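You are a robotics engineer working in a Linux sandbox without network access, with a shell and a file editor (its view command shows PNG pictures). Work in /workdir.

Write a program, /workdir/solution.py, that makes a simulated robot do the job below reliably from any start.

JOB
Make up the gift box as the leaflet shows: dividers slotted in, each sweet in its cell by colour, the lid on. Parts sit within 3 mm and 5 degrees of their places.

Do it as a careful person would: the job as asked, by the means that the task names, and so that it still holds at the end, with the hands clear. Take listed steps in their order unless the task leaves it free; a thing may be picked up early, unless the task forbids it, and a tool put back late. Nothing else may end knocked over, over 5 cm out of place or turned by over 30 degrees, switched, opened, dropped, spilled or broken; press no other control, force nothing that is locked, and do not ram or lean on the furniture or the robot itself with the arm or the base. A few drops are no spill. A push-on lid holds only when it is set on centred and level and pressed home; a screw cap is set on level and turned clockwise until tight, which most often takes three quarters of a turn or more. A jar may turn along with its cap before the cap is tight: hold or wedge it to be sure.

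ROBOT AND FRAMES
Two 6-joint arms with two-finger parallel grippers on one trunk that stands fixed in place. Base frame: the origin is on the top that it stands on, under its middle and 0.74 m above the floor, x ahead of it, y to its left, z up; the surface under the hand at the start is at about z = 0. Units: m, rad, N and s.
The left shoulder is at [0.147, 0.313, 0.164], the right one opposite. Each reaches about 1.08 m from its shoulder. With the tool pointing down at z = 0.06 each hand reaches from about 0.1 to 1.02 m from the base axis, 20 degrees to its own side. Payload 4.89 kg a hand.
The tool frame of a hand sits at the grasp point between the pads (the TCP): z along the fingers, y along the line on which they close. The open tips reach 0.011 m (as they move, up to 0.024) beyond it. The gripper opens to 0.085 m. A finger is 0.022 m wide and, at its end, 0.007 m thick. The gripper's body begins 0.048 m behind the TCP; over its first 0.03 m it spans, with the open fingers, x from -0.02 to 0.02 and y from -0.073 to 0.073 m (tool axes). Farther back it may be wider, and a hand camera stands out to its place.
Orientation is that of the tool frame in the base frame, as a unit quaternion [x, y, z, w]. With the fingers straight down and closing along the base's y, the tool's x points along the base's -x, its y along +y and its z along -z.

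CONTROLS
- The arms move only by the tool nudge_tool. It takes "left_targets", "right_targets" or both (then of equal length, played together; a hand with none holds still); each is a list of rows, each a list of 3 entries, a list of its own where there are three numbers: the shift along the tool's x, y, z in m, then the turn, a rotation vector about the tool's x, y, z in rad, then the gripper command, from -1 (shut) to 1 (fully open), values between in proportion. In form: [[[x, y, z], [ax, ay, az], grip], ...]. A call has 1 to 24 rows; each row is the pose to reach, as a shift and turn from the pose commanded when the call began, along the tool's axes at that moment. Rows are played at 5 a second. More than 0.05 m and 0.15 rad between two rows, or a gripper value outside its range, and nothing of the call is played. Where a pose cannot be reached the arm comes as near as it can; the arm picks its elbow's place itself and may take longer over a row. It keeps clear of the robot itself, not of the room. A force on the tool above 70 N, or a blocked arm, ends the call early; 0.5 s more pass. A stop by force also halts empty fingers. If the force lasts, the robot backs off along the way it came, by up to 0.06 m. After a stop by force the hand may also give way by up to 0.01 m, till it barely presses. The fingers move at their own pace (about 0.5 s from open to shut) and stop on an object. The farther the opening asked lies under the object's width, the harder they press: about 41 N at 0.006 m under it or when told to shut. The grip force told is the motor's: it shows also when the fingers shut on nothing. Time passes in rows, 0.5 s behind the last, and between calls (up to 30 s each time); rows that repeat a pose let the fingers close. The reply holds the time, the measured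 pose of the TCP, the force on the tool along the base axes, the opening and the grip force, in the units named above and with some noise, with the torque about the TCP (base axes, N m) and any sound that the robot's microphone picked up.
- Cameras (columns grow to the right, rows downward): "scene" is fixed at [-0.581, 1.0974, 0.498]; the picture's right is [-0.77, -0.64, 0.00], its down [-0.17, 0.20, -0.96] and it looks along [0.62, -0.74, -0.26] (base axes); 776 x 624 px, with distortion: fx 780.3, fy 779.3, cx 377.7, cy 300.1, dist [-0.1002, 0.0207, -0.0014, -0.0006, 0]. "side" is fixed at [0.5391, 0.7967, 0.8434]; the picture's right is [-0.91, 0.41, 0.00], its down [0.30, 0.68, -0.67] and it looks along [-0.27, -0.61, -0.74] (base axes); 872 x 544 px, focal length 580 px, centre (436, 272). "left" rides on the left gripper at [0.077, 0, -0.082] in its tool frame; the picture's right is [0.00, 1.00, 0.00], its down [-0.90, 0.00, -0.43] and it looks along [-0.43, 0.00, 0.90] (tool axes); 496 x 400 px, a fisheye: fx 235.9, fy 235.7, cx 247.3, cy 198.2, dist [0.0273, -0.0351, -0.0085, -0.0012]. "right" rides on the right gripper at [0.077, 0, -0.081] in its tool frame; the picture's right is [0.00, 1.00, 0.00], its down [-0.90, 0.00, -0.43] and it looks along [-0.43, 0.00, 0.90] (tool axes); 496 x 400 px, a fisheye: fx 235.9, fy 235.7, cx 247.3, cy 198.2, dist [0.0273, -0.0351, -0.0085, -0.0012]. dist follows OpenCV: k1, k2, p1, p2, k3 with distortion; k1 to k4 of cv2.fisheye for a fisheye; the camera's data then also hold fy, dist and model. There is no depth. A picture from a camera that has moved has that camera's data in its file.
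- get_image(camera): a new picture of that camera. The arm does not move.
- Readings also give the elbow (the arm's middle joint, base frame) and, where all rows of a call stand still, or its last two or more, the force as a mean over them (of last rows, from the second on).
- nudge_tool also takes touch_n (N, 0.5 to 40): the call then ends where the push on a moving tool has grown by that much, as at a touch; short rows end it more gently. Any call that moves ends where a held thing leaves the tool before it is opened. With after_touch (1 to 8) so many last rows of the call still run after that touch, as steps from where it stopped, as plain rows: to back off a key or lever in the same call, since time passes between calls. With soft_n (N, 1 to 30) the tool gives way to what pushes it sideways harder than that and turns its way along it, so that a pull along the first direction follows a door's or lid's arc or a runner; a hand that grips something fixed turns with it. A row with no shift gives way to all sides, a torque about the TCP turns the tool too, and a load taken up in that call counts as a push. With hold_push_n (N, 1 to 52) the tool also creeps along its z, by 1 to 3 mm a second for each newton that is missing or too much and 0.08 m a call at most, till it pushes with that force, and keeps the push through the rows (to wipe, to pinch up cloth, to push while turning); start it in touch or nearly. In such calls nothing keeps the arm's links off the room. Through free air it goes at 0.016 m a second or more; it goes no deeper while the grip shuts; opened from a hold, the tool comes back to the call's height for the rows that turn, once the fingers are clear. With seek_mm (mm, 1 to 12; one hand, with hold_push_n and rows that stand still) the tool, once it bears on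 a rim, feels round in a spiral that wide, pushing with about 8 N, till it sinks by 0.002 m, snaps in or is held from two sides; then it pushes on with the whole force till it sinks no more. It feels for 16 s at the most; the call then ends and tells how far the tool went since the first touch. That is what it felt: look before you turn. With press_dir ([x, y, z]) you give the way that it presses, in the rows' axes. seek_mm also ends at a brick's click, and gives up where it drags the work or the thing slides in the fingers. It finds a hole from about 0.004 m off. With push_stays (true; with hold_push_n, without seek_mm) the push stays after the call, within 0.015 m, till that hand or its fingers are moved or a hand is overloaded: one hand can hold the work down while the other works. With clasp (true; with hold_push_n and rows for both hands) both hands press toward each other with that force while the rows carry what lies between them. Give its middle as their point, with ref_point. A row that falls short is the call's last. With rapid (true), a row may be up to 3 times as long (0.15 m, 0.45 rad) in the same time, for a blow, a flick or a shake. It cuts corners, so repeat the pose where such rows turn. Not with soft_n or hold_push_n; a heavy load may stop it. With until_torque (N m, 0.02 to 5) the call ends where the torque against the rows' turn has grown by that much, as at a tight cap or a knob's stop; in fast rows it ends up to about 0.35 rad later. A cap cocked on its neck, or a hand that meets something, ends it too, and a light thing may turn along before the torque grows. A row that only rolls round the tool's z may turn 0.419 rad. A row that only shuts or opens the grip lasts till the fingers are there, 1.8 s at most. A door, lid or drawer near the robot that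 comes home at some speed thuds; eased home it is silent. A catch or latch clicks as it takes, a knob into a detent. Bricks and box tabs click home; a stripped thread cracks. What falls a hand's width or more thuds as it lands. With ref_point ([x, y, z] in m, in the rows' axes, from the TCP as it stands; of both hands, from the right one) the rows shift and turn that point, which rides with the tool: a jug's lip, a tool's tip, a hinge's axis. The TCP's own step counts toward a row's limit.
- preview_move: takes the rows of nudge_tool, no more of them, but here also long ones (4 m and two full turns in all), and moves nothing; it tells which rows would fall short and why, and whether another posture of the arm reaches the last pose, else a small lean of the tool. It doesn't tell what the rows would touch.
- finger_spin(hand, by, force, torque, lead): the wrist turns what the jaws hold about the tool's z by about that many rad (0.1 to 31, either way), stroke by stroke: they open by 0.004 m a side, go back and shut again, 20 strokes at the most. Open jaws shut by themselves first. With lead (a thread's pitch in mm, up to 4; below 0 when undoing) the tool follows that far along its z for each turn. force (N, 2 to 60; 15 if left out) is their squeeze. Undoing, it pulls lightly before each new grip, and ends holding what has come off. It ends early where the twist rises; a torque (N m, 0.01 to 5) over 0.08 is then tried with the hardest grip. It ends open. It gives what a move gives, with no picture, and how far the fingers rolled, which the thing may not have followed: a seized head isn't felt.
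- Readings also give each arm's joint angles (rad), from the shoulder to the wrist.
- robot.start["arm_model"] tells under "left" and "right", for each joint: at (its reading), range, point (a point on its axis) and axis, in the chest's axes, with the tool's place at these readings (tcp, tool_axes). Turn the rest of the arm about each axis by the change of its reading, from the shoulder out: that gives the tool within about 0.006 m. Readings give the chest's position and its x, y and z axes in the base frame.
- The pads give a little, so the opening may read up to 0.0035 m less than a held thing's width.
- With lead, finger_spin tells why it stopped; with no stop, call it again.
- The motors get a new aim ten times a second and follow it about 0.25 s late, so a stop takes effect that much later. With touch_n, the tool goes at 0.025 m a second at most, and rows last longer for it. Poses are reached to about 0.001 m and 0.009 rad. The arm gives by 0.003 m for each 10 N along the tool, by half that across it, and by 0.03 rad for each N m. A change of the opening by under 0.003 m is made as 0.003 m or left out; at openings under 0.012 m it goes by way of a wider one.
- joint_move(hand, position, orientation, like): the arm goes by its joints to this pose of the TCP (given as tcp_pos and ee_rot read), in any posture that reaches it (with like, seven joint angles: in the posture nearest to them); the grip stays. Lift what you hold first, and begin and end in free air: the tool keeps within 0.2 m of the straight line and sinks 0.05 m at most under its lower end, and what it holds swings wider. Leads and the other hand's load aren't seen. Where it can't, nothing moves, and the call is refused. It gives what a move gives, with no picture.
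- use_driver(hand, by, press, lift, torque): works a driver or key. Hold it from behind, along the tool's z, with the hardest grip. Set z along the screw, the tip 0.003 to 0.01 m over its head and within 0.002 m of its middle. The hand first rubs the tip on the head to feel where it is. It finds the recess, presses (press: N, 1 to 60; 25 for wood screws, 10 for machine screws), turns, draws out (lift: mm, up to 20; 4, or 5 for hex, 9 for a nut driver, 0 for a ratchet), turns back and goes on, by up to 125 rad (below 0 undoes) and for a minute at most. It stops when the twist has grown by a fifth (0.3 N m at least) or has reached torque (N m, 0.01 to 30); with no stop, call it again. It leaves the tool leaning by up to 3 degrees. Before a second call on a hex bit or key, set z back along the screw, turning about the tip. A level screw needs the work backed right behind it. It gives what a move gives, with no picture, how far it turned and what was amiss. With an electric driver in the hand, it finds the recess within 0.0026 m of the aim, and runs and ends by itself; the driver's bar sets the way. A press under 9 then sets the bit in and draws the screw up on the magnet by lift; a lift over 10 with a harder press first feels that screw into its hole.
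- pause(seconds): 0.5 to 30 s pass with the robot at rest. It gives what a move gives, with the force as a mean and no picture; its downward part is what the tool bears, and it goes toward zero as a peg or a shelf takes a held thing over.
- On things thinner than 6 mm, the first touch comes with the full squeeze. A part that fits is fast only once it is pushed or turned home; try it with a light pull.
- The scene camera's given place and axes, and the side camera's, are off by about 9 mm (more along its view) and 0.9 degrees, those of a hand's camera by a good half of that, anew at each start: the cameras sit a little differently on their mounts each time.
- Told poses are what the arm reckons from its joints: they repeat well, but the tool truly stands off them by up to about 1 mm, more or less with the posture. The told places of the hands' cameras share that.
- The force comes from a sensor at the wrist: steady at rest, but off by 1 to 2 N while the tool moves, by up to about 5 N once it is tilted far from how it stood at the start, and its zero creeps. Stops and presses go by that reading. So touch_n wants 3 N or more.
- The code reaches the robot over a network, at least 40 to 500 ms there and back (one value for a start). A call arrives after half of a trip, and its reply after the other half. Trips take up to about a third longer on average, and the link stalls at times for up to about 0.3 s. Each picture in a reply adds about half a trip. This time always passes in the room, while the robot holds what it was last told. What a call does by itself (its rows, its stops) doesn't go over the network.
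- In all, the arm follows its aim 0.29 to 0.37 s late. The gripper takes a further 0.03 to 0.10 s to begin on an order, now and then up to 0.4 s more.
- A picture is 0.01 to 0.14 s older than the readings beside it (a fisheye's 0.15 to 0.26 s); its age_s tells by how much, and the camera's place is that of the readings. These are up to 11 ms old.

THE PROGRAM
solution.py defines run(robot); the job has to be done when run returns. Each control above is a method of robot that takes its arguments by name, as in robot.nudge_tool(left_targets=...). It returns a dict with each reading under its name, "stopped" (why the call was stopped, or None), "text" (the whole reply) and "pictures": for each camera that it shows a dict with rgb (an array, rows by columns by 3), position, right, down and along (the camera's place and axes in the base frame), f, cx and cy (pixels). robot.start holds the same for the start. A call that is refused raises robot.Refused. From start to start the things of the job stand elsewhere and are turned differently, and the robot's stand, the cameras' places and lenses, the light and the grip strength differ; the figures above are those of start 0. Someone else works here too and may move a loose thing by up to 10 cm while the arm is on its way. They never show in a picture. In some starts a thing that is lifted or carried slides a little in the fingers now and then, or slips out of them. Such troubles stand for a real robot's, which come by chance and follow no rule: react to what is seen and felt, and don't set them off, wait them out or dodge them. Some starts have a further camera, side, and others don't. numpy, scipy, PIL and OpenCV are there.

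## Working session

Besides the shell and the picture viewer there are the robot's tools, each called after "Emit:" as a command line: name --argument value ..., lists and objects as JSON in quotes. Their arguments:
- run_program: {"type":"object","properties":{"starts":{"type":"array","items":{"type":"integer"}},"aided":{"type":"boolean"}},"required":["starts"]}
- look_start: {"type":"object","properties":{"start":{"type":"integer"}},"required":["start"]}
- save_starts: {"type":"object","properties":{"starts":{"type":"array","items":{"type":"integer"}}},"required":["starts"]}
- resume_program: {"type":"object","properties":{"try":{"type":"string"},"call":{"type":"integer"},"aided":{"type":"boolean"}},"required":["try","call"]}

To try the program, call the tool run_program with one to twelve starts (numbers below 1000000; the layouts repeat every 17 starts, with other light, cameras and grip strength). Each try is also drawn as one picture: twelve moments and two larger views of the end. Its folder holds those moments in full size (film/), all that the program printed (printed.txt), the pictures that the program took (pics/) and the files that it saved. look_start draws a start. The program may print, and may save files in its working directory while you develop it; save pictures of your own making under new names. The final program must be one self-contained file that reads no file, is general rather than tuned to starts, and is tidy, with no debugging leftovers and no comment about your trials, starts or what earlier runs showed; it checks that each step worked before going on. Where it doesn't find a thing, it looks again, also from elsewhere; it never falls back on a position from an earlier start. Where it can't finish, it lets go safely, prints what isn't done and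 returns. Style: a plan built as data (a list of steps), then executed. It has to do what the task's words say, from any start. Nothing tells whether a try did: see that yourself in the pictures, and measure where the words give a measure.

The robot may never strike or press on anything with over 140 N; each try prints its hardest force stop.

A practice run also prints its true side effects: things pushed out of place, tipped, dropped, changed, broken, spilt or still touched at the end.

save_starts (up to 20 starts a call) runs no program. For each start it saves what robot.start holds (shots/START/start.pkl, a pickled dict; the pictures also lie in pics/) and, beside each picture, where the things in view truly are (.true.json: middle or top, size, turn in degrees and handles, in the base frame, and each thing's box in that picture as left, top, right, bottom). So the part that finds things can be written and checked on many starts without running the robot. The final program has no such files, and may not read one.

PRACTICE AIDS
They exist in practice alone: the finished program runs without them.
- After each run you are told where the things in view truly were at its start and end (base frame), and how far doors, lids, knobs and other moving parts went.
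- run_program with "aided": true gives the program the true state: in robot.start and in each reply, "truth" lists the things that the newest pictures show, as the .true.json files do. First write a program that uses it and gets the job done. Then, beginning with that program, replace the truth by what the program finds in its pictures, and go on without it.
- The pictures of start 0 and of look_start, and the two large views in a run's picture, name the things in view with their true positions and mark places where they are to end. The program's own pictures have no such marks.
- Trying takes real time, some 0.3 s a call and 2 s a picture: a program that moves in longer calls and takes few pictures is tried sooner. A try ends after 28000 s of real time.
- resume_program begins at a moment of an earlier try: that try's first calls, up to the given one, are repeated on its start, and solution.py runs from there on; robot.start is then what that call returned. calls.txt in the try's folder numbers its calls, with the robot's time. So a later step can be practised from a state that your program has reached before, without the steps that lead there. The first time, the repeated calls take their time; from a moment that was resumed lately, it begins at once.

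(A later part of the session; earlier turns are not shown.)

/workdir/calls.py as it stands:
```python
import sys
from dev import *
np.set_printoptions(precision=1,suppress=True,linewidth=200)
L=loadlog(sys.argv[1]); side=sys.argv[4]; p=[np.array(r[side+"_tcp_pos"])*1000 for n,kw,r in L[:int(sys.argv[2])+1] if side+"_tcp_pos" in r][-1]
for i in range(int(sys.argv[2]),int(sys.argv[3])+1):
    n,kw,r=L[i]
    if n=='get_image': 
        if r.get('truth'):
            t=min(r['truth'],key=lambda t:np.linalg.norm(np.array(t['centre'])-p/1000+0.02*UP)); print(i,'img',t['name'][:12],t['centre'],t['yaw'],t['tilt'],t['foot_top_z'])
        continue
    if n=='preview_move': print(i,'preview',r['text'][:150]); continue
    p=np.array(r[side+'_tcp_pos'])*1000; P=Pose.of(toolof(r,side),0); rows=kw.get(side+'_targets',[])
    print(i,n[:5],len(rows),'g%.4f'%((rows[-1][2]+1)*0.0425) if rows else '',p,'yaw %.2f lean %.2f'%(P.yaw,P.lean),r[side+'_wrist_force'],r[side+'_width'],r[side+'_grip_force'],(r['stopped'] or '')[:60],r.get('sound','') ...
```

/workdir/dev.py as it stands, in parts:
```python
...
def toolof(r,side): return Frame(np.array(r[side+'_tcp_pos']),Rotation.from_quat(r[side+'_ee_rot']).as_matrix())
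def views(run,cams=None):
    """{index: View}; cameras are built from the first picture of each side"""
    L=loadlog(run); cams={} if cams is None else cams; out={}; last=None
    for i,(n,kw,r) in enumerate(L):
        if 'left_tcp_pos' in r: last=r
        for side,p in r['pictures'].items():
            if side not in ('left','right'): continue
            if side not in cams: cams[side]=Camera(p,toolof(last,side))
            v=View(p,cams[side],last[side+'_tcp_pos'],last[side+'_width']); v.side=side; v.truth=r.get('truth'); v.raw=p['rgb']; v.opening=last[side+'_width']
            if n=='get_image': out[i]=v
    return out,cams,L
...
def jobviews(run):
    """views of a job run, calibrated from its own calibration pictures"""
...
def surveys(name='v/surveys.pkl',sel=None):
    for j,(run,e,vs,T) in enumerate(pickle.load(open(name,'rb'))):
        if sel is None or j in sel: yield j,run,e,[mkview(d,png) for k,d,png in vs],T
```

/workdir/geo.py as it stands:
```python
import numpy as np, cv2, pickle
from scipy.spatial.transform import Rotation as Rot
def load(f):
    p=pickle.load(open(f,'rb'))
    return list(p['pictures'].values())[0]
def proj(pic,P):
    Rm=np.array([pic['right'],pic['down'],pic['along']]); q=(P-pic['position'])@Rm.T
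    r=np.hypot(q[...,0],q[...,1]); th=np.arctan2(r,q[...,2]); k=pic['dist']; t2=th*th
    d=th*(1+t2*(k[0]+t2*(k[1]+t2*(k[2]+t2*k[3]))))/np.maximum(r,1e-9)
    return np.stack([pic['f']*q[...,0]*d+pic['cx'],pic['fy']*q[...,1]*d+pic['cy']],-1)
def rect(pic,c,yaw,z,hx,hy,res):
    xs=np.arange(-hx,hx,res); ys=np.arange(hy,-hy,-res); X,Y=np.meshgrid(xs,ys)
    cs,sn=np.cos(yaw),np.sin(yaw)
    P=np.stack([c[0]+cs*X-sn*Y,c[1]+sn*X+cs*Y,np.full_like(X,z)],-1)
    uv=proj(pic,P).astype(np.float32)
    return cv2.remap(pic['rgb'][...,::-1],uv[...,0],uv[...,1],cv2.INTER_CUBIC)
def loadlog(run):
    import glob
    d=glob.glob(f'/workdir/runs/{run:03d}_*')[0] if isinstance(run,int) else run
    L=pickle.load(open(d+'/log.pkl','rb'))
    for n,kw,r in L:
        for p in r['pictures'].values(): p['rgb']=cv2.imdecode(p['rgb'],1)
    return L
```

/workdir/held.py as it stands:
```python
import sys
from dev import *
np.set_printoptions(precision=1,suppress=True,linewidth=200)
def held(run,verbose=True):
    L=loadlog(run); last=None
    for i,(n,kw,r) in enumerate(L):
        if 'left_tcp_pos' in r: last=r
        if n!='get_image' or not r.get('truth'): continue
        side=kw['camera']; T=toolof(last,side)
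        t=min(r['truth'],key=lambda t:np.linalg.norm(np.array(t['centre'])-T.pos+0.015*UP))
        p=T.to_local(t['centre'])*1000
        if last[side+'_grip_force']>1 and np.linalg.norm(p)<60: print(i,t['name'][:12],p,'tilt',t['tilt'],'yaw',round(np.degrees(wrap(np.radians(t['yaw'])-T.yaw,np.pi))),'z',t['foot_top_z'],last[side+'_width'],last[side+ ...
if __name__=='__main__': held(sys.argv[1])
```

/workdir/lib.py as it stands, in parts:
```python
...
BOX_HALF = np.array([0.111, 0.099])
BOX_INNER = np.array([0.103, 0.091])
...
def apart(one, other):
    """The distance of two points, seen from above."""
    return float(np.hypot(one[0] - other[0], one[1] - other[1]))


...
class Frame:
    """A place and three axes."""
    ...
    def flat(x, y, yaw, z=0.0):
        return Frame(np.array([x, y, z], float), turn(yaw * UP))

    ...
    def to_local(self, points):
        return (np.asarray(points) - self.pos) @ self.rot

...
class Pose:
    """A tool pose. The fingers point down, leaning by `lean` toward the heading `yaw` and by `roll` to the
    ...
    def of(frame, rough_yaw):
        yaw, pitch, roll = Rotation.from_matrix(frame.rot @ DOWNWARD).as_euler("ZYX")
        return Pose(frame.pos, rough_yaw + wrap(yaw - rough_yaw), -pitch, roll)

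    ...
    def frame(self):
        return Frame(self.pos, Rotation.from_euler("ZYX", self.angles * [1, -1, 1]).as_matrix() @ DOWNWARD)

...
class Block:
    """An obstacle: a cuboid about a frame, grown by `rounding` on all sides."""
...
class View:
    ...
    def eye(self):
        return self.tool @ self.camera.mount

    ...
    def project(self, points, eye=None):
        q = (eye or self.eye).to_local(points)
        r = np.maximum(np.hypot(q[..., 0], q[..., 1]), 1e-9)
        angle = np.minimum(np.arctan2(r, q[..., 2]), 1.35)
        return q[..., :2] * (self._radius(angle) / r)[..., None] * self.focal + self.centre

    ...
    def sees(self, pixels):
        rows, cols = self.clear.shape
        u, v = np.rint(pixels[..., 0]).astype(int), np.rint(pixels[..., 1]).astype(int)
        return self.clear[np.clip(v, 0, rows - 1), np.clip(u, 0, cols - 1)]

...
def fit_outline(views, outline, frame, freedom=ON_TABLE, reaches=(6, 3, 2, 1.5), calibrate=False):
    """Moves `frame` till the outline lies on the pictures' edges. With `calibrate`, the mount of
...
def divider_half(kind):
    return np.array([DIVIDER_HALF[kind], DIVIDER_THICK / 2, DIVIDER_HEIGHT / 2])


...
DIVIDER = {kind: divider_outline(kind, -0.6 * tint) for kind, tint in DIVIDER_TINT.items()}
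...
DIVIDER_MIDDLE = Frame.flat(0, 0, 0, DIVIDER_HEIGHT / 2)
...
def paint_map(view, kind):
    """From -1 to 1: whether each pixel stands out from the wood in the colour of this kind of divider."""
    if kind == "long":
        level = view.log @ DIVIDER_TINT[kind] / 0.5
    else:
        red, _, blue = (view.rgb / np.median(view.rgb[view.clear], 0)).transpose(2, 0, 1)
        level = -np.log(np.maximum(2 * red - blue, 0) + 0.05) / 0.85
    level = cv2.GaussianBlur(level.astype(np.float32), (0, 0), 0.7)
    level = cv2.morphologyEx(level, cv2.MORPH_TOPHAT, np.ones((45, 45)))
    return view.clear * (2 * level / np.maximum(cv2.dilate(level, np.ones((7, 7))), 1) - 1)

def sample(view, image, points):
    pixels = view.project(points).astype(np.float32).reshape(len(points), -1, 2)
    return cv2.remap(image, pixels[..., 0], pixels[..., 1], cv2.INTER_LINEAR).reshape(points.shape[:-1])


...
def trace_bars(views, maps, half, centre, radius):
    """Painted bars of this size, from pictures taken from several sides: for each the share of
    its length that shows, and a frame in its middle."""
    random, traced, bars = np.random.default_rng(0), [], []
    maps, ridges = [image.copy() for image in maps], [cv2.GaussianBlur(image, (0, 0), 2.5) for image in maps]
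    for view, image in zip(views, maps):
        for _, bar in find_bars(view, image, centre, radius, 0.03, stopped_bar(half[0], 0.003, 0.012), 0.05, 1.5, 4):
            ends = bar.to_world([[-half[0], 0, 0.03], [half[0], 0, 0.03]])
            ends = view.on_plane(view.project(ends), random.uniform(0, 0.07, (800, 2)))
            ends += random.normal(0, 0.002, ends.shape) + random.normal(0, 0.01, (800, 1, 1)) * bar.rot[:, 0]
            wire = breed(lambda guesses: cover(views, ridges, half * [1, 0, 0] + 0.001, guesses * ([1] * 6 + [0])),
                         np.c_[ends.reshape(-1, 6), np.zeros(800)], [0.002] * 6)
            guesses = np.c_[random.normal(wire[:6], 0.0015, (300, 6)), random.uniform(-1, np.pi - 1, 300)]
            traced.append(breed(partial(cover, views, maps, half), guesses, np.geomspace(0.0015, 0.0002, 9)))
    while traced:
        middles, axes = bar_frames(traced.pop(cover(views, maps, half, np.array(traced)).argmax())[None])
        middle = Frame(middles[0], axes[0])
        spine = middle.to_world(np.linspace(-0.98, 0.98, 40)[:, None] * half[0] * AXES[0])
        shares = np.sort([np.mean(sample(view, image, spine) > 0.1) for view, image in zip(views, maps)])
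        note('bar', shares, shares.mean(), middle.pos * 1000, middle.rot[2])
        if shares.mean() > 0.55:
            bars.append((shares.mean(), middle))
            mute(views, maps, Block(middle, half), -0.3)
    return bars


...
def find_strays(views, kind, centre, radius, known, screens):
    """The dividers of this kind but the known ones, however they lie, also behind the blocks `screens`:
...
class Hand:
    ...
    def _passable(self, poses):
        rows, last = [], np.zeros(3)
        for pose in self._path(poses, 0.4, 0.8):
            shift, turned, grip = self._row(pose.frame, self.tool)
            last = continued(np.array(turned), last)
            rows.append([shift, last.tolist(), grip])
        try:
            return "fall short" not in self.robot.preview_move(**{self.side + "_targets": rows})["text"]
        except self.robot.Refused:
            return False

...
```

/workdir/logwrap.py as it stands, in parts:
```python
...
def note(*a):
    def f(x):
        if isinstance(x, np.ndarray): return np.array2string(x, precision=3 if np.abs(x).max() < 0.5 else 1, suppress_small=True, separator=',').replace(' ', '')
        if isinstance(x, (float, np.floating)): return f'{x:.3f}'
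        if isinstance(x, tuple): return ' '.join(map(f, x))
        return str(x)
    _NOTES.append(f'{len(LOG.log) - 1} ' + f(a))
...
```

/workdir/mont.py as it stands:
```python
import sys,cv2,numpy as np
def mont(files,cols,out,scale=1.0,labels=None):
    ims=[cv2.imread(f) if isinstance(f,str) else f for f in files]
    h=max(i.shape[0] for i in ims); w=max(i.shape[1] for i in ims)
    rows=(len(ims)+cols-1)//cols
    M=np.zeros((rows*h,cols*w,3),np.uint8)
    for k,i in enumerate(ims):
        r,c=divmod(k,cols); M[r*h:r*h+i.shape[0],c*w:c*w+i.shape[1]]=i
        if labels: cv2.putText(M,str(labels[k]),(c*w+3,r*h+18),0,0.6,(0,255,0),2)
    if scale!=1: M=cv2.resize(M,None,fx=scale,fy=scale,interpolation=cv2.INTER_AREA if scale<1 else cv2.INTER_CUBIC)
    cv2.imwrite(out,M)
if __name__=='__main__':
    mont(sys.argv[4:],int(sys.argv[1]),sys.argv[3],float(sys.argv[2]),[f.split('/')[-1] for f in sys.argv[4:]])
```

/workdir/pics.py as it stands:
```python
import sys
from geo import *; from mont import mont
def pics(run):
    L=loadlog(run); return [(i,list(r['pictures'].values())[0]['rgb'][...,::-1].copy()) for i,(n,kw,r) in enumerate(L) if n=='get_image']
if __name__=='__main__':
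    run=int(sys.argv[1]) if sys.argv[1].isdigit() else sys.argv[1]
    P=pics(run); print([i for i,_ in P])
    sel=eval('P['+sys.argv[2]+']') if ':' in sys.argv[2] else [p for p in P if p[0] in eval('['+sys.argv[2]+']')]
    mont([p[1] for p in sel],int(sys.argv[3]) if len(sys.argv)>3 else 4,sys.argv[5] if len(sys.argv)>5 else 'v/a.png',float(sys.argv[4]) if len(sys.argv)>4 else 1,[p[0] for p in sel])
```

```bash
cd /workdir; for s in 8 10 12; do echo == $s; tail -n 400 runs/023_start$s/notes.txt | grep -v " bar " | tail -7 | cut -c1-130; done; python3 calls.py runs/023_start8 88 112 right | cut -c1-170
```

```text
== 8
73 stray long 0.925 6.891 [301.,-310.8,25.1] [0.,-0.1,1.]
82 inspected long
82 stray long 0.769 8.144 [266.6,-312.5,23.8] [0.,0.1,1.]
82 stray long 0.869 5.925 [300.7,-310.3,24.5] [0.,0.,1.]
86 grip False [1.6,-0.3,0.] [0.,1.8,32.1] 0.008
88 divider 0.937 [0.012,-0.298,0.] [0.,-0.,-0.001]
90 divider 0.736 [0.067,-0.132,0.] [0.,-0.,0.]
== 10
238 stray short 1.000 2.094 [283.6,-246.,17.6] [0.,-0.,1.]
238 stray short 1.000 1.437 [250.7,-235.7,19.4] [0.,-0.,1.]
247 inspected long
247 stray long 0.694 8.014 [184.4,-215.7,20.7] [-0.,0.1,1.]
248 grip False [1.3,-0.,0.] [-0.,1.4,32.] 0.040
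250 divider 0.929 [0.7,0.1,-0.] [-0.,-0.,-0.]
252 divider 0.873 [0.6,-0.,0.] [0.,0.,-0.001]
== 12
326 stray short 1.000 -0.074 [318.6,-409.8,23.2] [-0.,0.,1.]
326 stray short 0.633 0.054 [457.8,-324.7,13.] [0.,-0.,1.]
335 inspected long
335 stray long 0.725 6.541 [269.5,-399.2,31.8] [-0.,0.1,1.]
345 grip False [1.5,-0.5,-0.] [4.,1.4,30.9] 0.025
348 divider 0.917 [1.5,0.,-0.] [0.,-0.,-0.001]
350 divider 0.721 [1.1,-0.1,-0.] [-0.,-0.,-0.001]
88 img long divider [0.268, -0.312, 0.02] -86.0 0 [0.008, 0.032]
89 nudge 4 g0.0220 [ 266.5 -312.3   70. ] yaw 1.62 lean -0.26 [0.2, -0.7, 0.2] 0.0224 0.1   []
90 img long divider [0.268, -0.312, 0.02] -86.0 0 [0.008, 0.032]
91 nudge 2 g0.0220 [ 265.5 -312.    70.2] yaw 1.61 lean -0.26 [0.1, -1.2, -0.1] 0.0224 0.0   []
92 pause 0  [ 265.5 -312.    70.2] yaw 1.61 lean -0.26 [0.2, -1.1, -0.2] 0.0224 0.0   []
93 nudge 7 g0.0220 [ 265.8 -311.8   53.4] yaw 1.61 lean -0.26 [0.2, -0.7, 0.0] 0.0224 0.1   []
94 nudge 3 g0.0220 [ 265.8 -311.9   53.5] yaw 1.61 lean -0.26 [0.1, -0.5, 0.0] 0.0224 0.1   []
95 nudge 3 g0.0220 [ 265.8 -311.9   53.5] yaw 1.61 lean -0.26 [0.0, -0.7, 0.1] 0.0224 0.1   []
96 nudge 3 g0.0220 [ 265.8 -311.8   53.5] yaw 1.61 lean -0.26 [0.1, -0.7, -0.1] 0.0224 0.0   []
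97 nudge 3 g0.0220 [ 265.8 -311.8   53.5] yaw 1.61 lean -0.26 [0.1, -0.5, 0.1] 0.0224 0.0   []
98 nudge 3 g0.0220 [ 265.8 -311.9   53.5] yaw 1.61 lean -0.26 [0.2, -0.6, 0.0] 0.0224 0.1   []
99 nudge 3 g0.0220 [ 265.8 -311.8   53.5] yaw 1.61 lean -0.26 [0.1, -0.6, 0.1] 0.0224 0.1   []
100 nudge 3 g0.0220 [ 265.8 -311.9   53.5] yaw 1.61 lean -0.26 [0.1, -0.6, 0.1] 0.0224 0.1   []
101 nudge 3 g0.0220 [ 265.8 -311.9   53.5] yaw 1.61 lean -0.26 [0.1, -0.9, 0.0] 0.0224 0.0   []
102 nudge 3 g0.0220 [ 265.8 -311.8   53.5] yaw 1.61 lean -0.26 [0.1, -0.7, 0.0] 0.0224 0.1   []
103 nudge 3 g0.0220 [ 265.8 -311.8   53.5] yaw 1.61 lean -0.26 [0.1, -0.6, 0.0] 0.0224 0.0   []
104 nudge 3 g0.0220 [ 265.8 -311.9   53.5] yaw 1.61 lean -0.26 [0.0, -0.8, 0.2] 0.0224 0.0   []
105 nudge 3 g0.0220 [ 265.8 -311.9   53.5] yaw 1.61 lean -0.26 [0.1, -0.6, -0.1] 0.0224 0.1   []
106 nudge 3 g0.0220 [ 265.8 -311.8   53.5] yaw 1.61 lean -0.26 [0.1, -0.8, 0.1] 0.0224 0.0   []
107 nudge 3 g0.0220 [ 265.8 -311.9   53.5] yaw 1.61 lean -0.26 [0.2, -0.6, 0.0] 0.0224 0.1   []
108 nudge 3 g0.0220 [ 265.8 -311.9   53.5] yaw 1.61 lean -0.26 [0.3, -0.7, 0.1] 0.0224 0.0   []
109 nudge 3 g0.0220 [ 265.8 -311.9   53.5] yaw 1.61 lean -0.26 [0.0, -0.7, 0.2] 0.0224 0.1   []
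110 nudge 3 g0.0220 [ 265.8 -311.9   53.5] yaw 1.61 lean -0.26 [-0.1, -0.6, 0.1] 0.0224 0.0   []
111 nudge 3 g0.0220 [ 265.8 -311.9   53.5] yaw 1.61 lean -0.26 [0.1, -0.5, -0.1] 0.0224 0.0   []
112 nudge 3 g0.0220 [ 265.8 -311.9   53.5] yaw 1.61 lean -0.26 [0.0, -0.8, 0.2] 0.0224 0.1   []
```

```bash
cd /workdir && cat > j.py <<'E'
import sys
from dev import *
np.set_printoptions(precision=2,suppress=True,linewidth=200)
L=loadlog(sys.argv[1]); side=sys.argv[4] if len(sys.argv)>4 else 'right'
for i in range(int(sys.argv[2]),int(sys.argv[3])+1):
    n,kw,r=L[i]
    if n=='get_image': continue
    if n=='preview_move': print(i,'preview',len(kw[side+'_targets']),r['text'][:330].replace('\n',' ')); continue
    P=Pose.of(toolof(r,side),0); t=[l for l in r['text'].split('\n') if ':' not in l[:26] or 'short' in l or 'note' in l]
    print(i,n[:5],np.rint(P.pos*1000),P.angles,np.array(r[side+'_joint angles']),(r['stopped'] or '')[:80],' '.join(t)[:260])
E
python3 j.py runs/023_start8 83 94; echo; grep -n "grip\|TROUBLE" runs/023_start14/notes.txt | sed -n 2,5p; grep TROUBLE runs/023_start3/notes.txt | sed -n 4p;  grep TROUBLE runs/023_start6/notes.txt; python3 -c "
from dev import *
L=loadlog('runs/023_start8'); print(L[0][2]['arm_model']['right']['range'])"
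```

```text
83 preview 7 right hand would fall short: row 6 (row 6: the arm would meet the robot's body; short by 0.003 m and 0.0 rad; another posture of the arm reaches the last pose)
84 preview 6 right hand would fall short: row 5 (row 5: the arm would meet the robot's body; short by 0.003 m and 0.0 rad; another posture of the arm reaches the last pose)
85 preview 7 right hand would fall short: row 4, 5, 6, 7 (row 4: the arm would meet the robot's body; short by 0.008 m and 0.0 rad; no clear posture reaches the last pose from here; it does with the tool turned by [-0.017, 0.244, 0.07] rad about the base axes)
86 preview 6 every row is in reach
87 nudge [ 267. -312.   93.] [ 1.64 -0.27  0.  ] [ 0.17 -0.5   0.    2.63  2.1   1.84 -1.47]  right joints allow a turn about the tool's z of: [4.363, -1.571]
89 nudge [ 266. -312.   70.] [ 1.62 -0.26 -0.08] [ 0.18 -0.48  0.    2.72  2.29  1.84 -1.46]  right joints allow a turn about the tool's z of: [4.363, -1.571]
91 nudge [ 266. -312.   70.] [ 1.61 -0.26 -0.12] [ 0.18 -0.51  0.    2.74  2.32  1.84 -1.45]  right joints allow a turn about the tool's z of: [4.363, -1.571]
92 pause [ 266. -312.   70.] [ 1.61 -0.26 -0.12] [ 0.18 -0.51  0.    2.74  2.32  1.84 -1.45]  
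93 nudge [ 266. -312.   53.] [ 1.61 -0.26 -0.12] [ 0.18 -0.44  0.    2.78  2.43  1.84 -1.45]  right hand out of reach, approached as far as the arm can: row 6 (row 6: the arm would meet the robot's body; short by 0.006 m and 0.0 rad) right joints allow a turn about the tool's z of: [0.0, -1.571]
94 nudge [ 266. -312.   54.] [ 1.61 -0.26 -0.12] [ 0.18 -0.44  0.    2.78  2.42  1.84 -1.45]  right joints allow a turn about the tool's z of: [0.0, -1.571]

13:72 TROUBLE it has slipped out of the right hand
61:95 grip True [-1.2,0.,0.] [-83.,-19.9,14.1] 0.005
64:110 TROUBLE the right hand fell short of [ 0.323 -0.483  0.047]
112:133 grip True [-1.2,0.,-0.] [-83.,-19.8,15.] 0.004
505 TROUBLE the right hand fell short of [ 0.211 -0.056  0.155]
56 TROUBLE inject failed
227 TROUBLE it has slipped out of the right hand
350 TROUBLE it has slipped out of the right hand
401 TROUBLE the right hand fell short of [ 0.226 -0.06   0.163]
561 TROUBLE it has slipped out of the right hand
[[-2.96706, 2.96706], [-1.65806, 1.95477], [0.0, 0.0], [0.03491, 2.86234], [-1.15192, 4.76475], [-2.96706, 2.96706], [-3.05433, 3.05433]]
```

```bash
cd /workdir && python3 j.py runs/023_start14 94 113 | cut -c1-330 | sed 's/right joints allow.*//'; echo; python3 j.py runs/023_start3 498 514 | cut -c1-400| sed 's/right joints allow.*//'; grep -n "stray\|grip" runs/023_start14/notes.txt | sed -n 2,14p
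```

```text
95 preview 7 every row is in reach
96 nudge [ 327. -481.   83.] [-1.18  0.01  0.  ] [-0.73 -0.45  0.    2.63  2.18  1.58  0.45]  
98 nudge [ 324. -484.   70.] [-1.19  0.    0.28] [-1.07 -0.67  0.    2.77  2.14  1.3   0.13]  
99 nudge [ 324. -484.   70.] [-1.19  0.    0.28] [-1.06 -0.67  0.    2.77  2.14  1.3   0.13]  
100 nudge [ 324. -484.   70.] [-1.19  0.    0.28] [-1.06 -0.67  0.    2.77  2.14  1.3   0.13]  
101 nudge [ 324. -484.   70.] [-1.19  0.    0.28] [-1.06 -0.67  0.    2.77  2.14  1.3   0.13]  
102 nudge [ 324. -484.   70.] [-1.19  0.    0.28] [-1.06 -0.67  0.    2.77  2.14  1.3   0.13]  
104 nudge [ 324. -484.   70.] [-1.19  0.    0.28] [-1.06 -0.67  0.    2.77  2.14  1.3   0.13]  
105 nudge [ 324. -484.   70.] [-1.19  0.    0.28] [-1.06 -0.67  0.    2.77  2.14  1.3   0.13]  
106 nudge [ 324. -484.   70.] [-1.19  0.    0.28] [-1.06 -0.67  0.    2.77  2.14  1.3   0.13]  
107 nudge [ 324. -484.   70.] [-1.19  0.    0.28] [-1.06 -0.67  0.    2.77  2.14  1.3   0.13]  
108 nudge [ 324. -484.   70.] [-1.19  0.    0.28] [-1.06 -0.67  0.    2.77  2.14  1.3   0.13]  
109 pause [ 323. -484.   70.] [-1.19  0.    0.28] [-1.06 -0.67  0.    2.77  2.14  1.3   0.13]  
110 nudge [ 324. -484.   70.] [-1.19  0.    0.28] [-1.06 -0.67  0.    2.77  2.14  1.3   0.13]  right hand out of reach, approached as far as the arm can: row 1 (row 1: the arm would meet the robot's body; short by 0.004 m and 0.0 rad) 
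111 pause [ 324. -484.   70.] [-1.19  0.    0.28] [-1.06 -0.67  0.    2.77  2.14  1.3   0.13]  
112 pause [ 324. -484.   70.] [-1.19  0.    0.28] [-1.06 -0.67  0.    2.77  2.14  1.3   0.13]  
113 nudge [ 322. -484.   75.] [-1.19  0.    0.28] [-1.07 -0.69  0.    2.76  2.1   1.3   0.12]  right hand out of reach, approached as far as the arm can: row 2 (row 2: the arm would meet the robot's body; short by 0.011 m and 0.0 rad) 

499 nudge [247. -14. 113.] [ 2.74 -0.38 -0.87] [ 0.81  0.31  0.    2.73  3.97  1.53 -2.08]  left joints allow a turn about the tool's z of: [3.316, -2.618]
500 nudge [247. -14. 113.] [ 2.74 -0.38 -0.87] [ 0.81  0.31  0.    2.73  3.97  1.53 -2.08]  left joints allow a turn about the tool's z of: [3.316, -2.618]
502 nudge [247. -14. 113.] [ 2.74 -0.38 -0.87] [ 0.81  0.31  0.    2.73  3.97  1.53 -2.08]  left joints allow a turn about the tool's z of: [3.491, -2.443]
503 nudge [247. -13. 113.] [ 2.74 -0.37 -0.87] [ 0.81  0.32  0.    2.73  3.98  1.52 -2.08]  left joints allow a turn about the tool's z of: [3.491, -2.443]
504 nudge [247. -13. 112.] [ 2.73 -0.37 -0.87] [ 0.81  0.31  0.    2.73  3.96  1.52 -2.08]  
505 nudge [229. -34. 134.] [ 2.73 -0.38 -0.87] [ 0.81  0.16  0.    2.79  3.88  1.53 -2.08]  right hand out of reach, approached as far as the arm can: row 4 (row 4: the arm would meet the robot's body; short by 0.013 m and 0.0 rad) 
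506 pause [229. -34. 134.] [ 2.73 -0.38 -0.87] [ 0.81  0.16  0.    2.79  3.88  1.53 -2.08]  
507 pause [229. -34. 134.] [ 2.73 -0.38 -0.87] [ 0.81  0.16  0.    2.79  3.88  1.53 -2.08]  
508 nudge [228. -34. 137.] [ 2.73 -0.38 -0.88] [ 0.81  0.15  0.    2.79  3.89  1.52 -2.09]  left joints allow a turn about the tool's z of: [3.491, -2.443]
27:85 stray long 0.958 -3.467 [295.,-405.3,17.8] [0.,1.,-0.2]
40:85 stray short 1.000 1.083 [303.7,-371.3,18.4] [-0.,0.,1.]
41:85 stray short 1.000 1.015 [336.5,-360.2,19.6] [-0.,0.,1.]
42:85 stray short 0.817 -0.019 [470.1,-377.2,12.2] [0.,-0.2,1.]
60:94 stray long 0.962 -4.352 [295.3,-404.4,19.7] [-0.,1.,-0.1]
61:95 grip True [-1.2,0.,0.] [-83.,-19.9,14.1] 0.005
78:123 stray long 0.983 -2.892 [295.2,-404.7,19.1] [0.,1.,-0.1]
91:123 stray short 1.000 -0.023 [304.3,-372.2,22.] [0.,0.,1.]
92:123 stray short 0.992 0.877 [335.5,-359.5,20.4] [0.,0.,1.]
93:123 stray short 0.683 -0.000 [470.,-376.8,12.4] [-0.,-0.2,1.]
111:132 stray long 0.962 -4.360 [295.5,-404.3,19.8] [-0.,1.,-0.2]
112:133 grip True [-1.2,0.,-0.] [-83.,-19.8,15.] 0.004
129:161 stray long 0.867 -2.072 [295.,-405.,19.1] [-0.,1.,-0.2]Traceback (most recent call last):
  File "/workdir/j.py", line 8, in <module>
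    if n=='preview_move': print(i,'preview',len(kw[side+'_targets']),r['text'][:330].replace('\n',' ')); continue
                                                ~~^^^^^^^^^^^^^^^^^
KeyError: 'right_targets'
```

```bash
cd /workdir && cat > mkset.py <<'E'
# collects the inspections of aided runs
from dev import *
import sys
out=[]
for run in sys.argv[2:]:
    V,L=jobviews(run); notes=[l.split() for l in open(run+'/notes.txt') if l.strip() and l.split()[0].isdigit()]
    seen=set()
    for e,kind in [(int(w[0]),w[2]) for w in notes if w[1]=='inspected']:
        ks=[i for i in sorted(V) if i<=e and V[i].side=='right'][-4:]
        T=[]
        for k in ks[::-1]:
            for t in V[k].truth or []:
                if not any(u['name']==t['name'] and np.linalg.norm(np.array(u['centre'])-t['centre'])<0.003 for u in T): T.append(t)
        key=tuple(sorted((t['name'],*np.rint(np.array(t['centre'])*200)) for t in T if 'divider' in t['name']))+tuple(np.rint(V[ks[-1]].tool.pos*30))
        if key in seen: continue
        seen.add(key)
        vs=[(k,{a:b for a,b in V[k].__dict__.items() if a not in ('rgb','grey','log','clear','raw','truth')},cv2.imencode('.png',V[k].raw)[1]) for k in ks]
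        out.append((run,(e,kind),vs,T))
    del V,L
pickle.dump(out,open(sys.argv[1],'wb')); print(len(out))
E
python3 - <<'E'
s=open('src/c_stray.py').read()
s=s.replace('''        shares = np.sort([np.mean(sample(view, image, spine) > 0.1) for view, image in zip(views, maps)])
        note('bar', shares, shares.mean(), middle.pos * 1000, middle.rot[2])
        if shares.mean() > 0.55:
            bars.append((shares.mean(), middle))
''','''        paint = np.concatenate([sample(view, image, spine)[view.sees(view.project(spine))]
                                for view, image in zip(views, maps)])
        share = np.sum(paint > 0.1) / max(len(paint), 30 * len(views))
        if share > 0.55:
            bars.append((share, middle))
''').replace("np.ones((7, 7))), 1) - 1)\n","np.ones((7, 7))), 1) - 1)\n\n")
open('src/c_stray.py','w').write(s)
E
cat src/[a-m]_*.py > lib.py; python3 mkset.py v/insp.pkl runs/023_start*
cat > t.py <<'E'
import sys,time,lib
from dev import *
N=[]
lib.note=lambda *a: N.append(a)
sel=eval(sys.argv[2]) if len(sys.argv)>2 else None
for j,run,(e,kind),W,T in surveys(sys.argv[1],sel=sel):
    b=[t for t in T if 'wooden' in t['name']]
    box=Frame.flat(*b[0]['centre'][:2],np.radians(b[0]['yaw'])) if b else None
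    WL=(BOX_HALF+BOX_INNER)/2; walls=[Block(box@f,(h,0.004,0.023)) for sd in (1,-1) for f,h in ((Frame.flat(0,sd*WL[1],0,0.023),0.111),(Frame.flat(sd*WL[0],0,np.pi/2,0.023),0.099))] if box else []
    centre=W[-1].eye.pos; line=[]
    D=[t for t in T if t['name'].endswith(' divider')]
    slot=[t for t in D if box and abs(t['centre'][2]-0.018)<0.0011 and np.all(np.abs(box.to_local(t['centre'])[:2])<0.04) and abs(t['tilt']-90)>88 and apart(t['centre'],centre)>0.012]
    B=lambda t:Block(Frame.flat(*t['centre'][:2],np.radians(t['yaw']),0.018),divider_half(t['name'].split()[0]))
    rest=[t for t in D if kind in t['name'] and not any(t is k for k in slot)]
    t=min(rest,key=lambda t:apart(t['centre'],centre),default=None)
    if t and apart(t['centre'],centre)<0.09: centre=np.array(t['centre'])+0.005
    N.clear()
    S=find_strays(W,kind,centre,0.04,[B(t) for t in slot if kind in t['name']],walls+[B(t) for t in slot])
    for sc,f in S:
        n=min(N,key=lambda n:np.linalg.norm(n[4]/1000-(f@DIVIDER_MIDDLE).pos))
        m0=f@DIVIDER_MIDDLE; fit=fit_outline(W,DIVIDER[kind],f,(0.005,0.005,0.005,0,0.05,0.05),(3,2,1.5)); m=fit.frame@DIVIDER_MIDDLE
        t=min(rest,key=lambda t:np.linalg.norm(t['centre']-m.pos),default=None)
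        if t is None or np.linalg.norm(t['centre']-m.pos)>0.03: line.append(f'GHOST{np.rint(m.pos*1000).astype(int).tolist()} {n[2]:.2f} n{n[3]:.1f} e{fit.support:.2f}'); continue
        d=lambda m:np.rint(Frame.flat(0,0,m.yaw).rot.T@(m.pos-t['centre'])*1000).astype(int).tolist()
        tilt=np.degrees(np.arccos(f.rot[2,2]*(1 if kind=='long' else -1)))
        line.append(f'z{t["centre"][2]*1000:.0f} d{d(m0)}{d(m)} t{t["tilt"]}/{tilt:.0f} {n[2]:.2f} n{abs(n[3]):.1f} e{fit.support:.2f}')
    print(j,run[9:].replace('start','s'),e,kind[0],' | '.join(line).replace(', ',','),flush=True)
E
OMP_NUM_THREADS=1 python3 t.py v/insp.pkl
```

```text
30
0 s0 149 l z58 d[0,-1,1][0,-1,0] t0/1 0.92 n7.3 e0.90
1 s0 259 s GHOST[373,-261,10] 0.78 n-0.4 e0.40
2 s0 268 s z20 d[0,0,1][-1,0,0] t180/178 1.00 n4.5 e0.81 | z20 d[-1,0,0][-2,1,-1] t180/175 0.99 n4.0 e0.67
3 s0 277 s z20 d[-3,0,1][-1,0,0] t180/177 0.99 n3.4 e0.70 | z20 d[1,0,1][0,-1,0] t180/177 0.85 n3.2 e0.70
4 s0 411 s z48 d[0,1,-1][-1,0,1] t90/93 0.99 n8.0 e0.64
5 s10 72 l z20 d[0,-1,5][0,-1,0] t0/3 0.94 n7.3 e0.59 | z20 d[0,-1,4][0,0,0] t0/5 0.81 n7.8 e0.55
6 s10 81 l z20 d[0,-1,3][1,0,0] t0/4 0.74 n7.6 e0.58 | z20 d[0,-2,3][0,-2,1] t0/5 0.57 n7.1 e0.60
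7 s10 247 l z20 d[1,0,1][0,0,0] t0/5 0.72 n8.0 e0.56
8 s11 85 l z49 d[1,0,1][0,0,0] t18/18 0.94 n3.8 e0.76
9 s11 204 l z30 d[0,0,-1][0,0,1] t93/97 0.96 n10.7 e0.86
10 s11 332 s z29 d[-1,0,1][0,0,0] t180/178 0.84 n3.3 e0.78 | z20 d[-1,1,1][-1,1,0] t180/172 0.70 n1.6 e0.58
11 s11 456 s z38 d[-1,0,-3][0,0,0] t84/81 0.99 n6.7 e0.71
12 s12 97 l z39 d[-1,-1,-2][-1,0,1] t92/87 1.00 n8.5 e0.79
13 s12 335 l z29 d[-2,0,3][-1,1,1] t0/5 0.74 n6.6 e0.61
14 s14 94 l z19 d[1,3,1][0,1,1] t90/84 0.96 n4.3 e0.57
15 s2 146 l z12 d[-1,-1,3][-1,0,1] t0/4 0.91 n5.8 e0.69
16 s2 263 s z45 d[0,0,-2][-1,-1,0] t103/106 0.99 n7.8 e0.69
17 s2 407 s z2 d[0,0,0][0,0,1] t90/90 0.99 n7.9 e0.87
18 s2 447 s z2 d[-1,-1,0][0,-1,1] t90/90 0.99 n9.5 e0.86
19 s3 193 l z48 d[0,0,-1][0,0,1] t90/94 0.99 n11.5 e0.72
20 s3 324 s z41 d[0,0,-2][0,0,0] t81/79 0.99 n8.2 e0.84
21 s3 470 s z45 d[0,0,-3][0,0,0] t100/103 0.87 n10.1 e0.72
22 s6 109 l z20 d[0,1,3][-1,1,1] t0/8 0.59 n9.6 e0.62 | z20 d[0,0,4][-1,1,1] t0/3 0.59 n7.3 e0.74
23 s6 118 l z20 d[0,0,4][1,0,2] t0/4 0.69 n6.8 e0.50 | z20 d[-1,0,3][1,0,1] t0/4 0.68 n6.2 e0.53
24 s6 249 l z25 d[-1,1,1][-1,0,0] t10/7 0.89 n7.3 e0.69
25 s6 374 s z39 d[0,0,-1][0,1,1] t90/85 0.99 n8.8 e0.76
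26 s6 442 s z32 d[0,0,-2][0,0,1] t90/93 0.99 n6.4 e0.78
27 s6 583 s z40 d[1,-1,-2][0,0,1] t79/78 0.98 n6.7 e0.84
28 s8 73 l z20 d[-1,0,5][0,0,0] t0/3 0.94 n7.0 e0.54 | z20 d[0,1,4][0,1,0] t0/6 0.93 n6.9 e0.41
29 s8 82 l z20 d[0,1,5][-1,1,0] t0/3 0.91 n6.6 e0.67 | z20 d[-1,0,4][-2,-1,2] t0/5 0.77 n7.0 e0.61
```

```bash
cd /workdir && grep -v " bar " runs/023_start2/notes.txt | awk '$1>=405 && $1<=475' | cut -c1-120;  grep -v " bar " runs/023_start12/notes.txt | awk '$1>=95 && $1<=150' | cut -c1-120; python3 calls.py runs/023_start2 414 428 right | cut -c1-150; grep -B6 "slipped" runs/023_start10/notes.txt | sed -n 8,16p;  python3 pics.py runs/023_start2 "407,411,414,453" 4 0.9 | cut -c1-600
```

```text
407 inspected short
407 stray short 0.988 7.847 [184.3,19.2,2.1] [0.,1.,0.]
408 grip True [-1.7,-0.,0.] [-70.,20.,12.2] 0.004
411 divider 0.923 [0.1,-0.,-1.1] [0.,0.001,0.]
413 divider 0.835 [-0.489,0.,-0.198] [0.,0.,-0.]
420 reached [-0.2,0.2,5.4] 3.430
422 clamp 0.000 18.800
422 TROUBLE the fingers did not get hold of it
426 STEP slot in the second short divider
436 track 0.918 0.867 [-0.156,0.116,0.] -0.001
436 stray short 0.983 5.553 [191.6,18.8,2.3] [-0.,1.,-0.]
436 stray short 0.767 -0.042 [343.1,-47.8,20.5] [-0.,0.1,1.]
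447 inspected short
447 stray short 0.981 9.562 [191.7,19.2,2.2] [-0.,1.,-0.]
448 grip True [-1.6,-0.3,0.] [-0.,20.1,11.9] 0.004
451 divider 0.935 [0.052,-0.,-0.375] [0.,0.001,0.]
453 divider 0.903 [0.043,0.,-0.193] [0.,0.,-0.]
461 reached [-0.1,-0.1,3.7] 3.070
463 clamp 0.024 22.800
470 divider 0.754 [-0.,-0.317,-0.] [-0.,0.,0.001]
472 divider 0.719 [0.,-0.205,-0.] [-0.,-0.,-0.]
474 clamp 0.004 19.700
97 inspected long
97 stray long 1.000 -8.291 [333.6,-265.9,37.3] [0.2,1.,0.1]
98 grip True [1.7,0.2,-0.] [70.,-20.,11.] 0.003
100 divider 0.966 [-0.6,0.,-1.3] [0.,-0.004,0.]
102 divider 0.792 [-0.1,0.,-0.6] [0.,-0.004,-0.]
112 reached [0.3,0.3,-0.6] 0.110
113 clamp 0.024 21.700
120 divider 0.325 [-0.,-0.9,0.] [-0.,-0.,0.009]
120 TROUBLE the long divider is not where it was seen
414 nudge 3 g0.0420 [175.1 -51.1  50.8] yaw -1.65 lean -0.00 [-0.3, -0.1, 0.0] 0.0422 0.1   []
415 pause 0  [175.  -51.2  50.7] yaw -1.65 lean -0.00 [-0.6, 0.2, 0.0] 0.0422 0.1   []
416 nudge 7 g0.0420 [174.3 -51.2  28.4] yaw -1.65 lean -0.01 [-0.4, -0.7, 0.3] 0.0422 0.1   []
417 nudge 3 g0.0420 [174.3 -51.2  28.5] yaw -1.65 lean -0.01 [-0.3, -0.3, 0.7] 0.0422 0.1   []
418 nudge 3 g0.0420 [174.3 -51.2  27.2] yaw -1.65 lean -0.01 [-0.2, -0.6, -0.1] 0.0422 0.0   []
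419 nudge 3 g0.0420 [174.4 -51.1  26.1] yaw -1.65 lean -0.01 [-0.4, 0.0, 1.5] 0.0422 0.0   []
420 nudge 3 g0.0420 [174.5 -51.1  26. ] yaw -1.65 lean -0.01 [0.2, -0.6, 3.1] 0.0422 0.0   []
421 nudge 3 g0.0420 [174.5 -51.   27. ] yaw -1.65 lean -0.01 [-0.4, 0.1, -0.4] 0.0422 0.2   []
422 nudge 3 g0.0000 [174.5 -50.9  27.5] yaw -1.65 lean -0.01 [-1.3, 0.3, 1.2] 0.0 18.8   []
423 pause 0  [174.5 -50.9  27.5] yaw -1.65 lean -0.01 [-1.0, 0.3, 1.3] 0.0 18.3   []
424 pause 0  [174.5 -50.9  27.5] yaw -1.65 lean -0.01 [-1.0, 0.2, 1.4] 0.0 18.3   []
425 nudge 6 g0.0000 [168.3 -51.1  66.4] yaw -1.65 lean -0.01 [-0.4, 0.1, -0.5] 0.0 18.4   []
426 nudge 4 g0.0000 [168.3 -51.1 139.7] yaw -1.65 lean -0.01 [-0.6, -0.3, -0.1] 0.0 18.5   []
427 preview every row is in reach
428 nudge 22 g0.0850 [142.8  33.9 164.6] yaw 0.45 lean -0.16 [0.3, 0.7, 0.1] 0.0851 0.0   []
--
81 stray long 0.556 6.967 [216.4,-224.4,21.8] [0.,0.1,1.]
84 grip False [1.3,-0.3,0.] [-0.,1.7,32.1] 0.009
86 divider 0.992 [0.6,0.1,-0.] [-0.,0.,-0.002]
89 divider 0.853 [0.9,0.1,-0.] [0.,-0.,-0.001]
98 reached [0.066,0.107,-0.012] 0.140
99 clamp 0.004 17.100
100 TROUBLE it has slipped out of the right hand
--
[7, 9, 11, 13, 15, 19, 21, 23, 25, 27, 30, 33, 38, 41, 55, 70, 103, 106, 108, 129, 136, 143, 146, 149, 151, 165, 180, 214, 217, 220, 224, 226, 248, 251, 254, 257, 260, 263, 267, 271, 289, 291, 300, 314, 352, 356, 359, 362, 366, 368, 390, 393, 396, 401, 404, 407, 411, 413, 430, 433, 436, 441, 444, 447, 451, 453, 470, 472, 480, 495, 533]
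```

```bash
cd /workdir && python3 held.py runs/023_start12 | head -8; python3 - <<'E'
from dev import *
ims=[];lab=[]
for run,idx in (('runs/023_start12',[102,120]),('runs/023_start2',[413,470])):
    L=loadlog(run)
    for i in idx: ims.append(list(L[i][2]['pictures'].values())[0]['rgb'][...,::-1].copy()); lab.append(i)
mont(ims,4,'v/a.png',0.95,lab)
E
grep -v " bar " runs/023_start12/notes.txt | awk '$1>=120 && $1<=260' | grep -v "sink\|track" | cut -c1-120
```

```text
217 long divider [-54.7   0.5  19.4] tilt 0 yaw 0 z [0.091, 0.116] 0.004 19.3
232 long divider [-55.2  -0.1  19.2] tilt 0 yaw 0 z [0.051, 0.076] 0.004 18.4
120 divider 0.325 [-0.,-0.9,0.] [-0.,-0.,0.009]
120 TROUBLE the long divider is not where it was seen
163 STEP slot in the first long divider
173 stray long 1.000 -4.861 [336.5,-265.5,37.7] [0.2,1.,0.]
173 stray long 0.592 0.082 [251.1,-405.6,23.1] [0.,0.1,1.]
173 stray short 0.967 -0.071 [318.3,-396.5,21.4] [0.,-0.2,1.]
173 stray short 0.933 -0.146 [287.6,-393.6,21.9] [-0.,-0.1,1.]
173 stray short 0.900 -0.056 [461.4,-320.,10.9] [0.,-0.6,0.8]
182 inspected long
182 stray long 0.994 -9.393 [335.4,-265.5,37.3] [0.2,1.,-0.1]
183 grip True [-1.5,-0.2,0.] [-0.,-20.,13.] 0.024
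185 divider 0.958 [0.389,0.,0.091] [0.,0.001,0.]
187 divider 0.950 [0.239,0.,0.013] [-0.,0.,-0.]
195 reached [-0.1,0.2,0.6] 0.310
196 clamp 0.024 22.500
206 divider 0.794 [0.,-0.5,0.] [0.,0.,0.003]
208 divider 0.698 [0.,0.212,-0.] [-0.,-0.,0.001]
210 clamp 0.004 18.900
229 level 0.159 [0.001,0.] 10.180
232 held 0.717 [-0.,0.07,0.] 0.004
```

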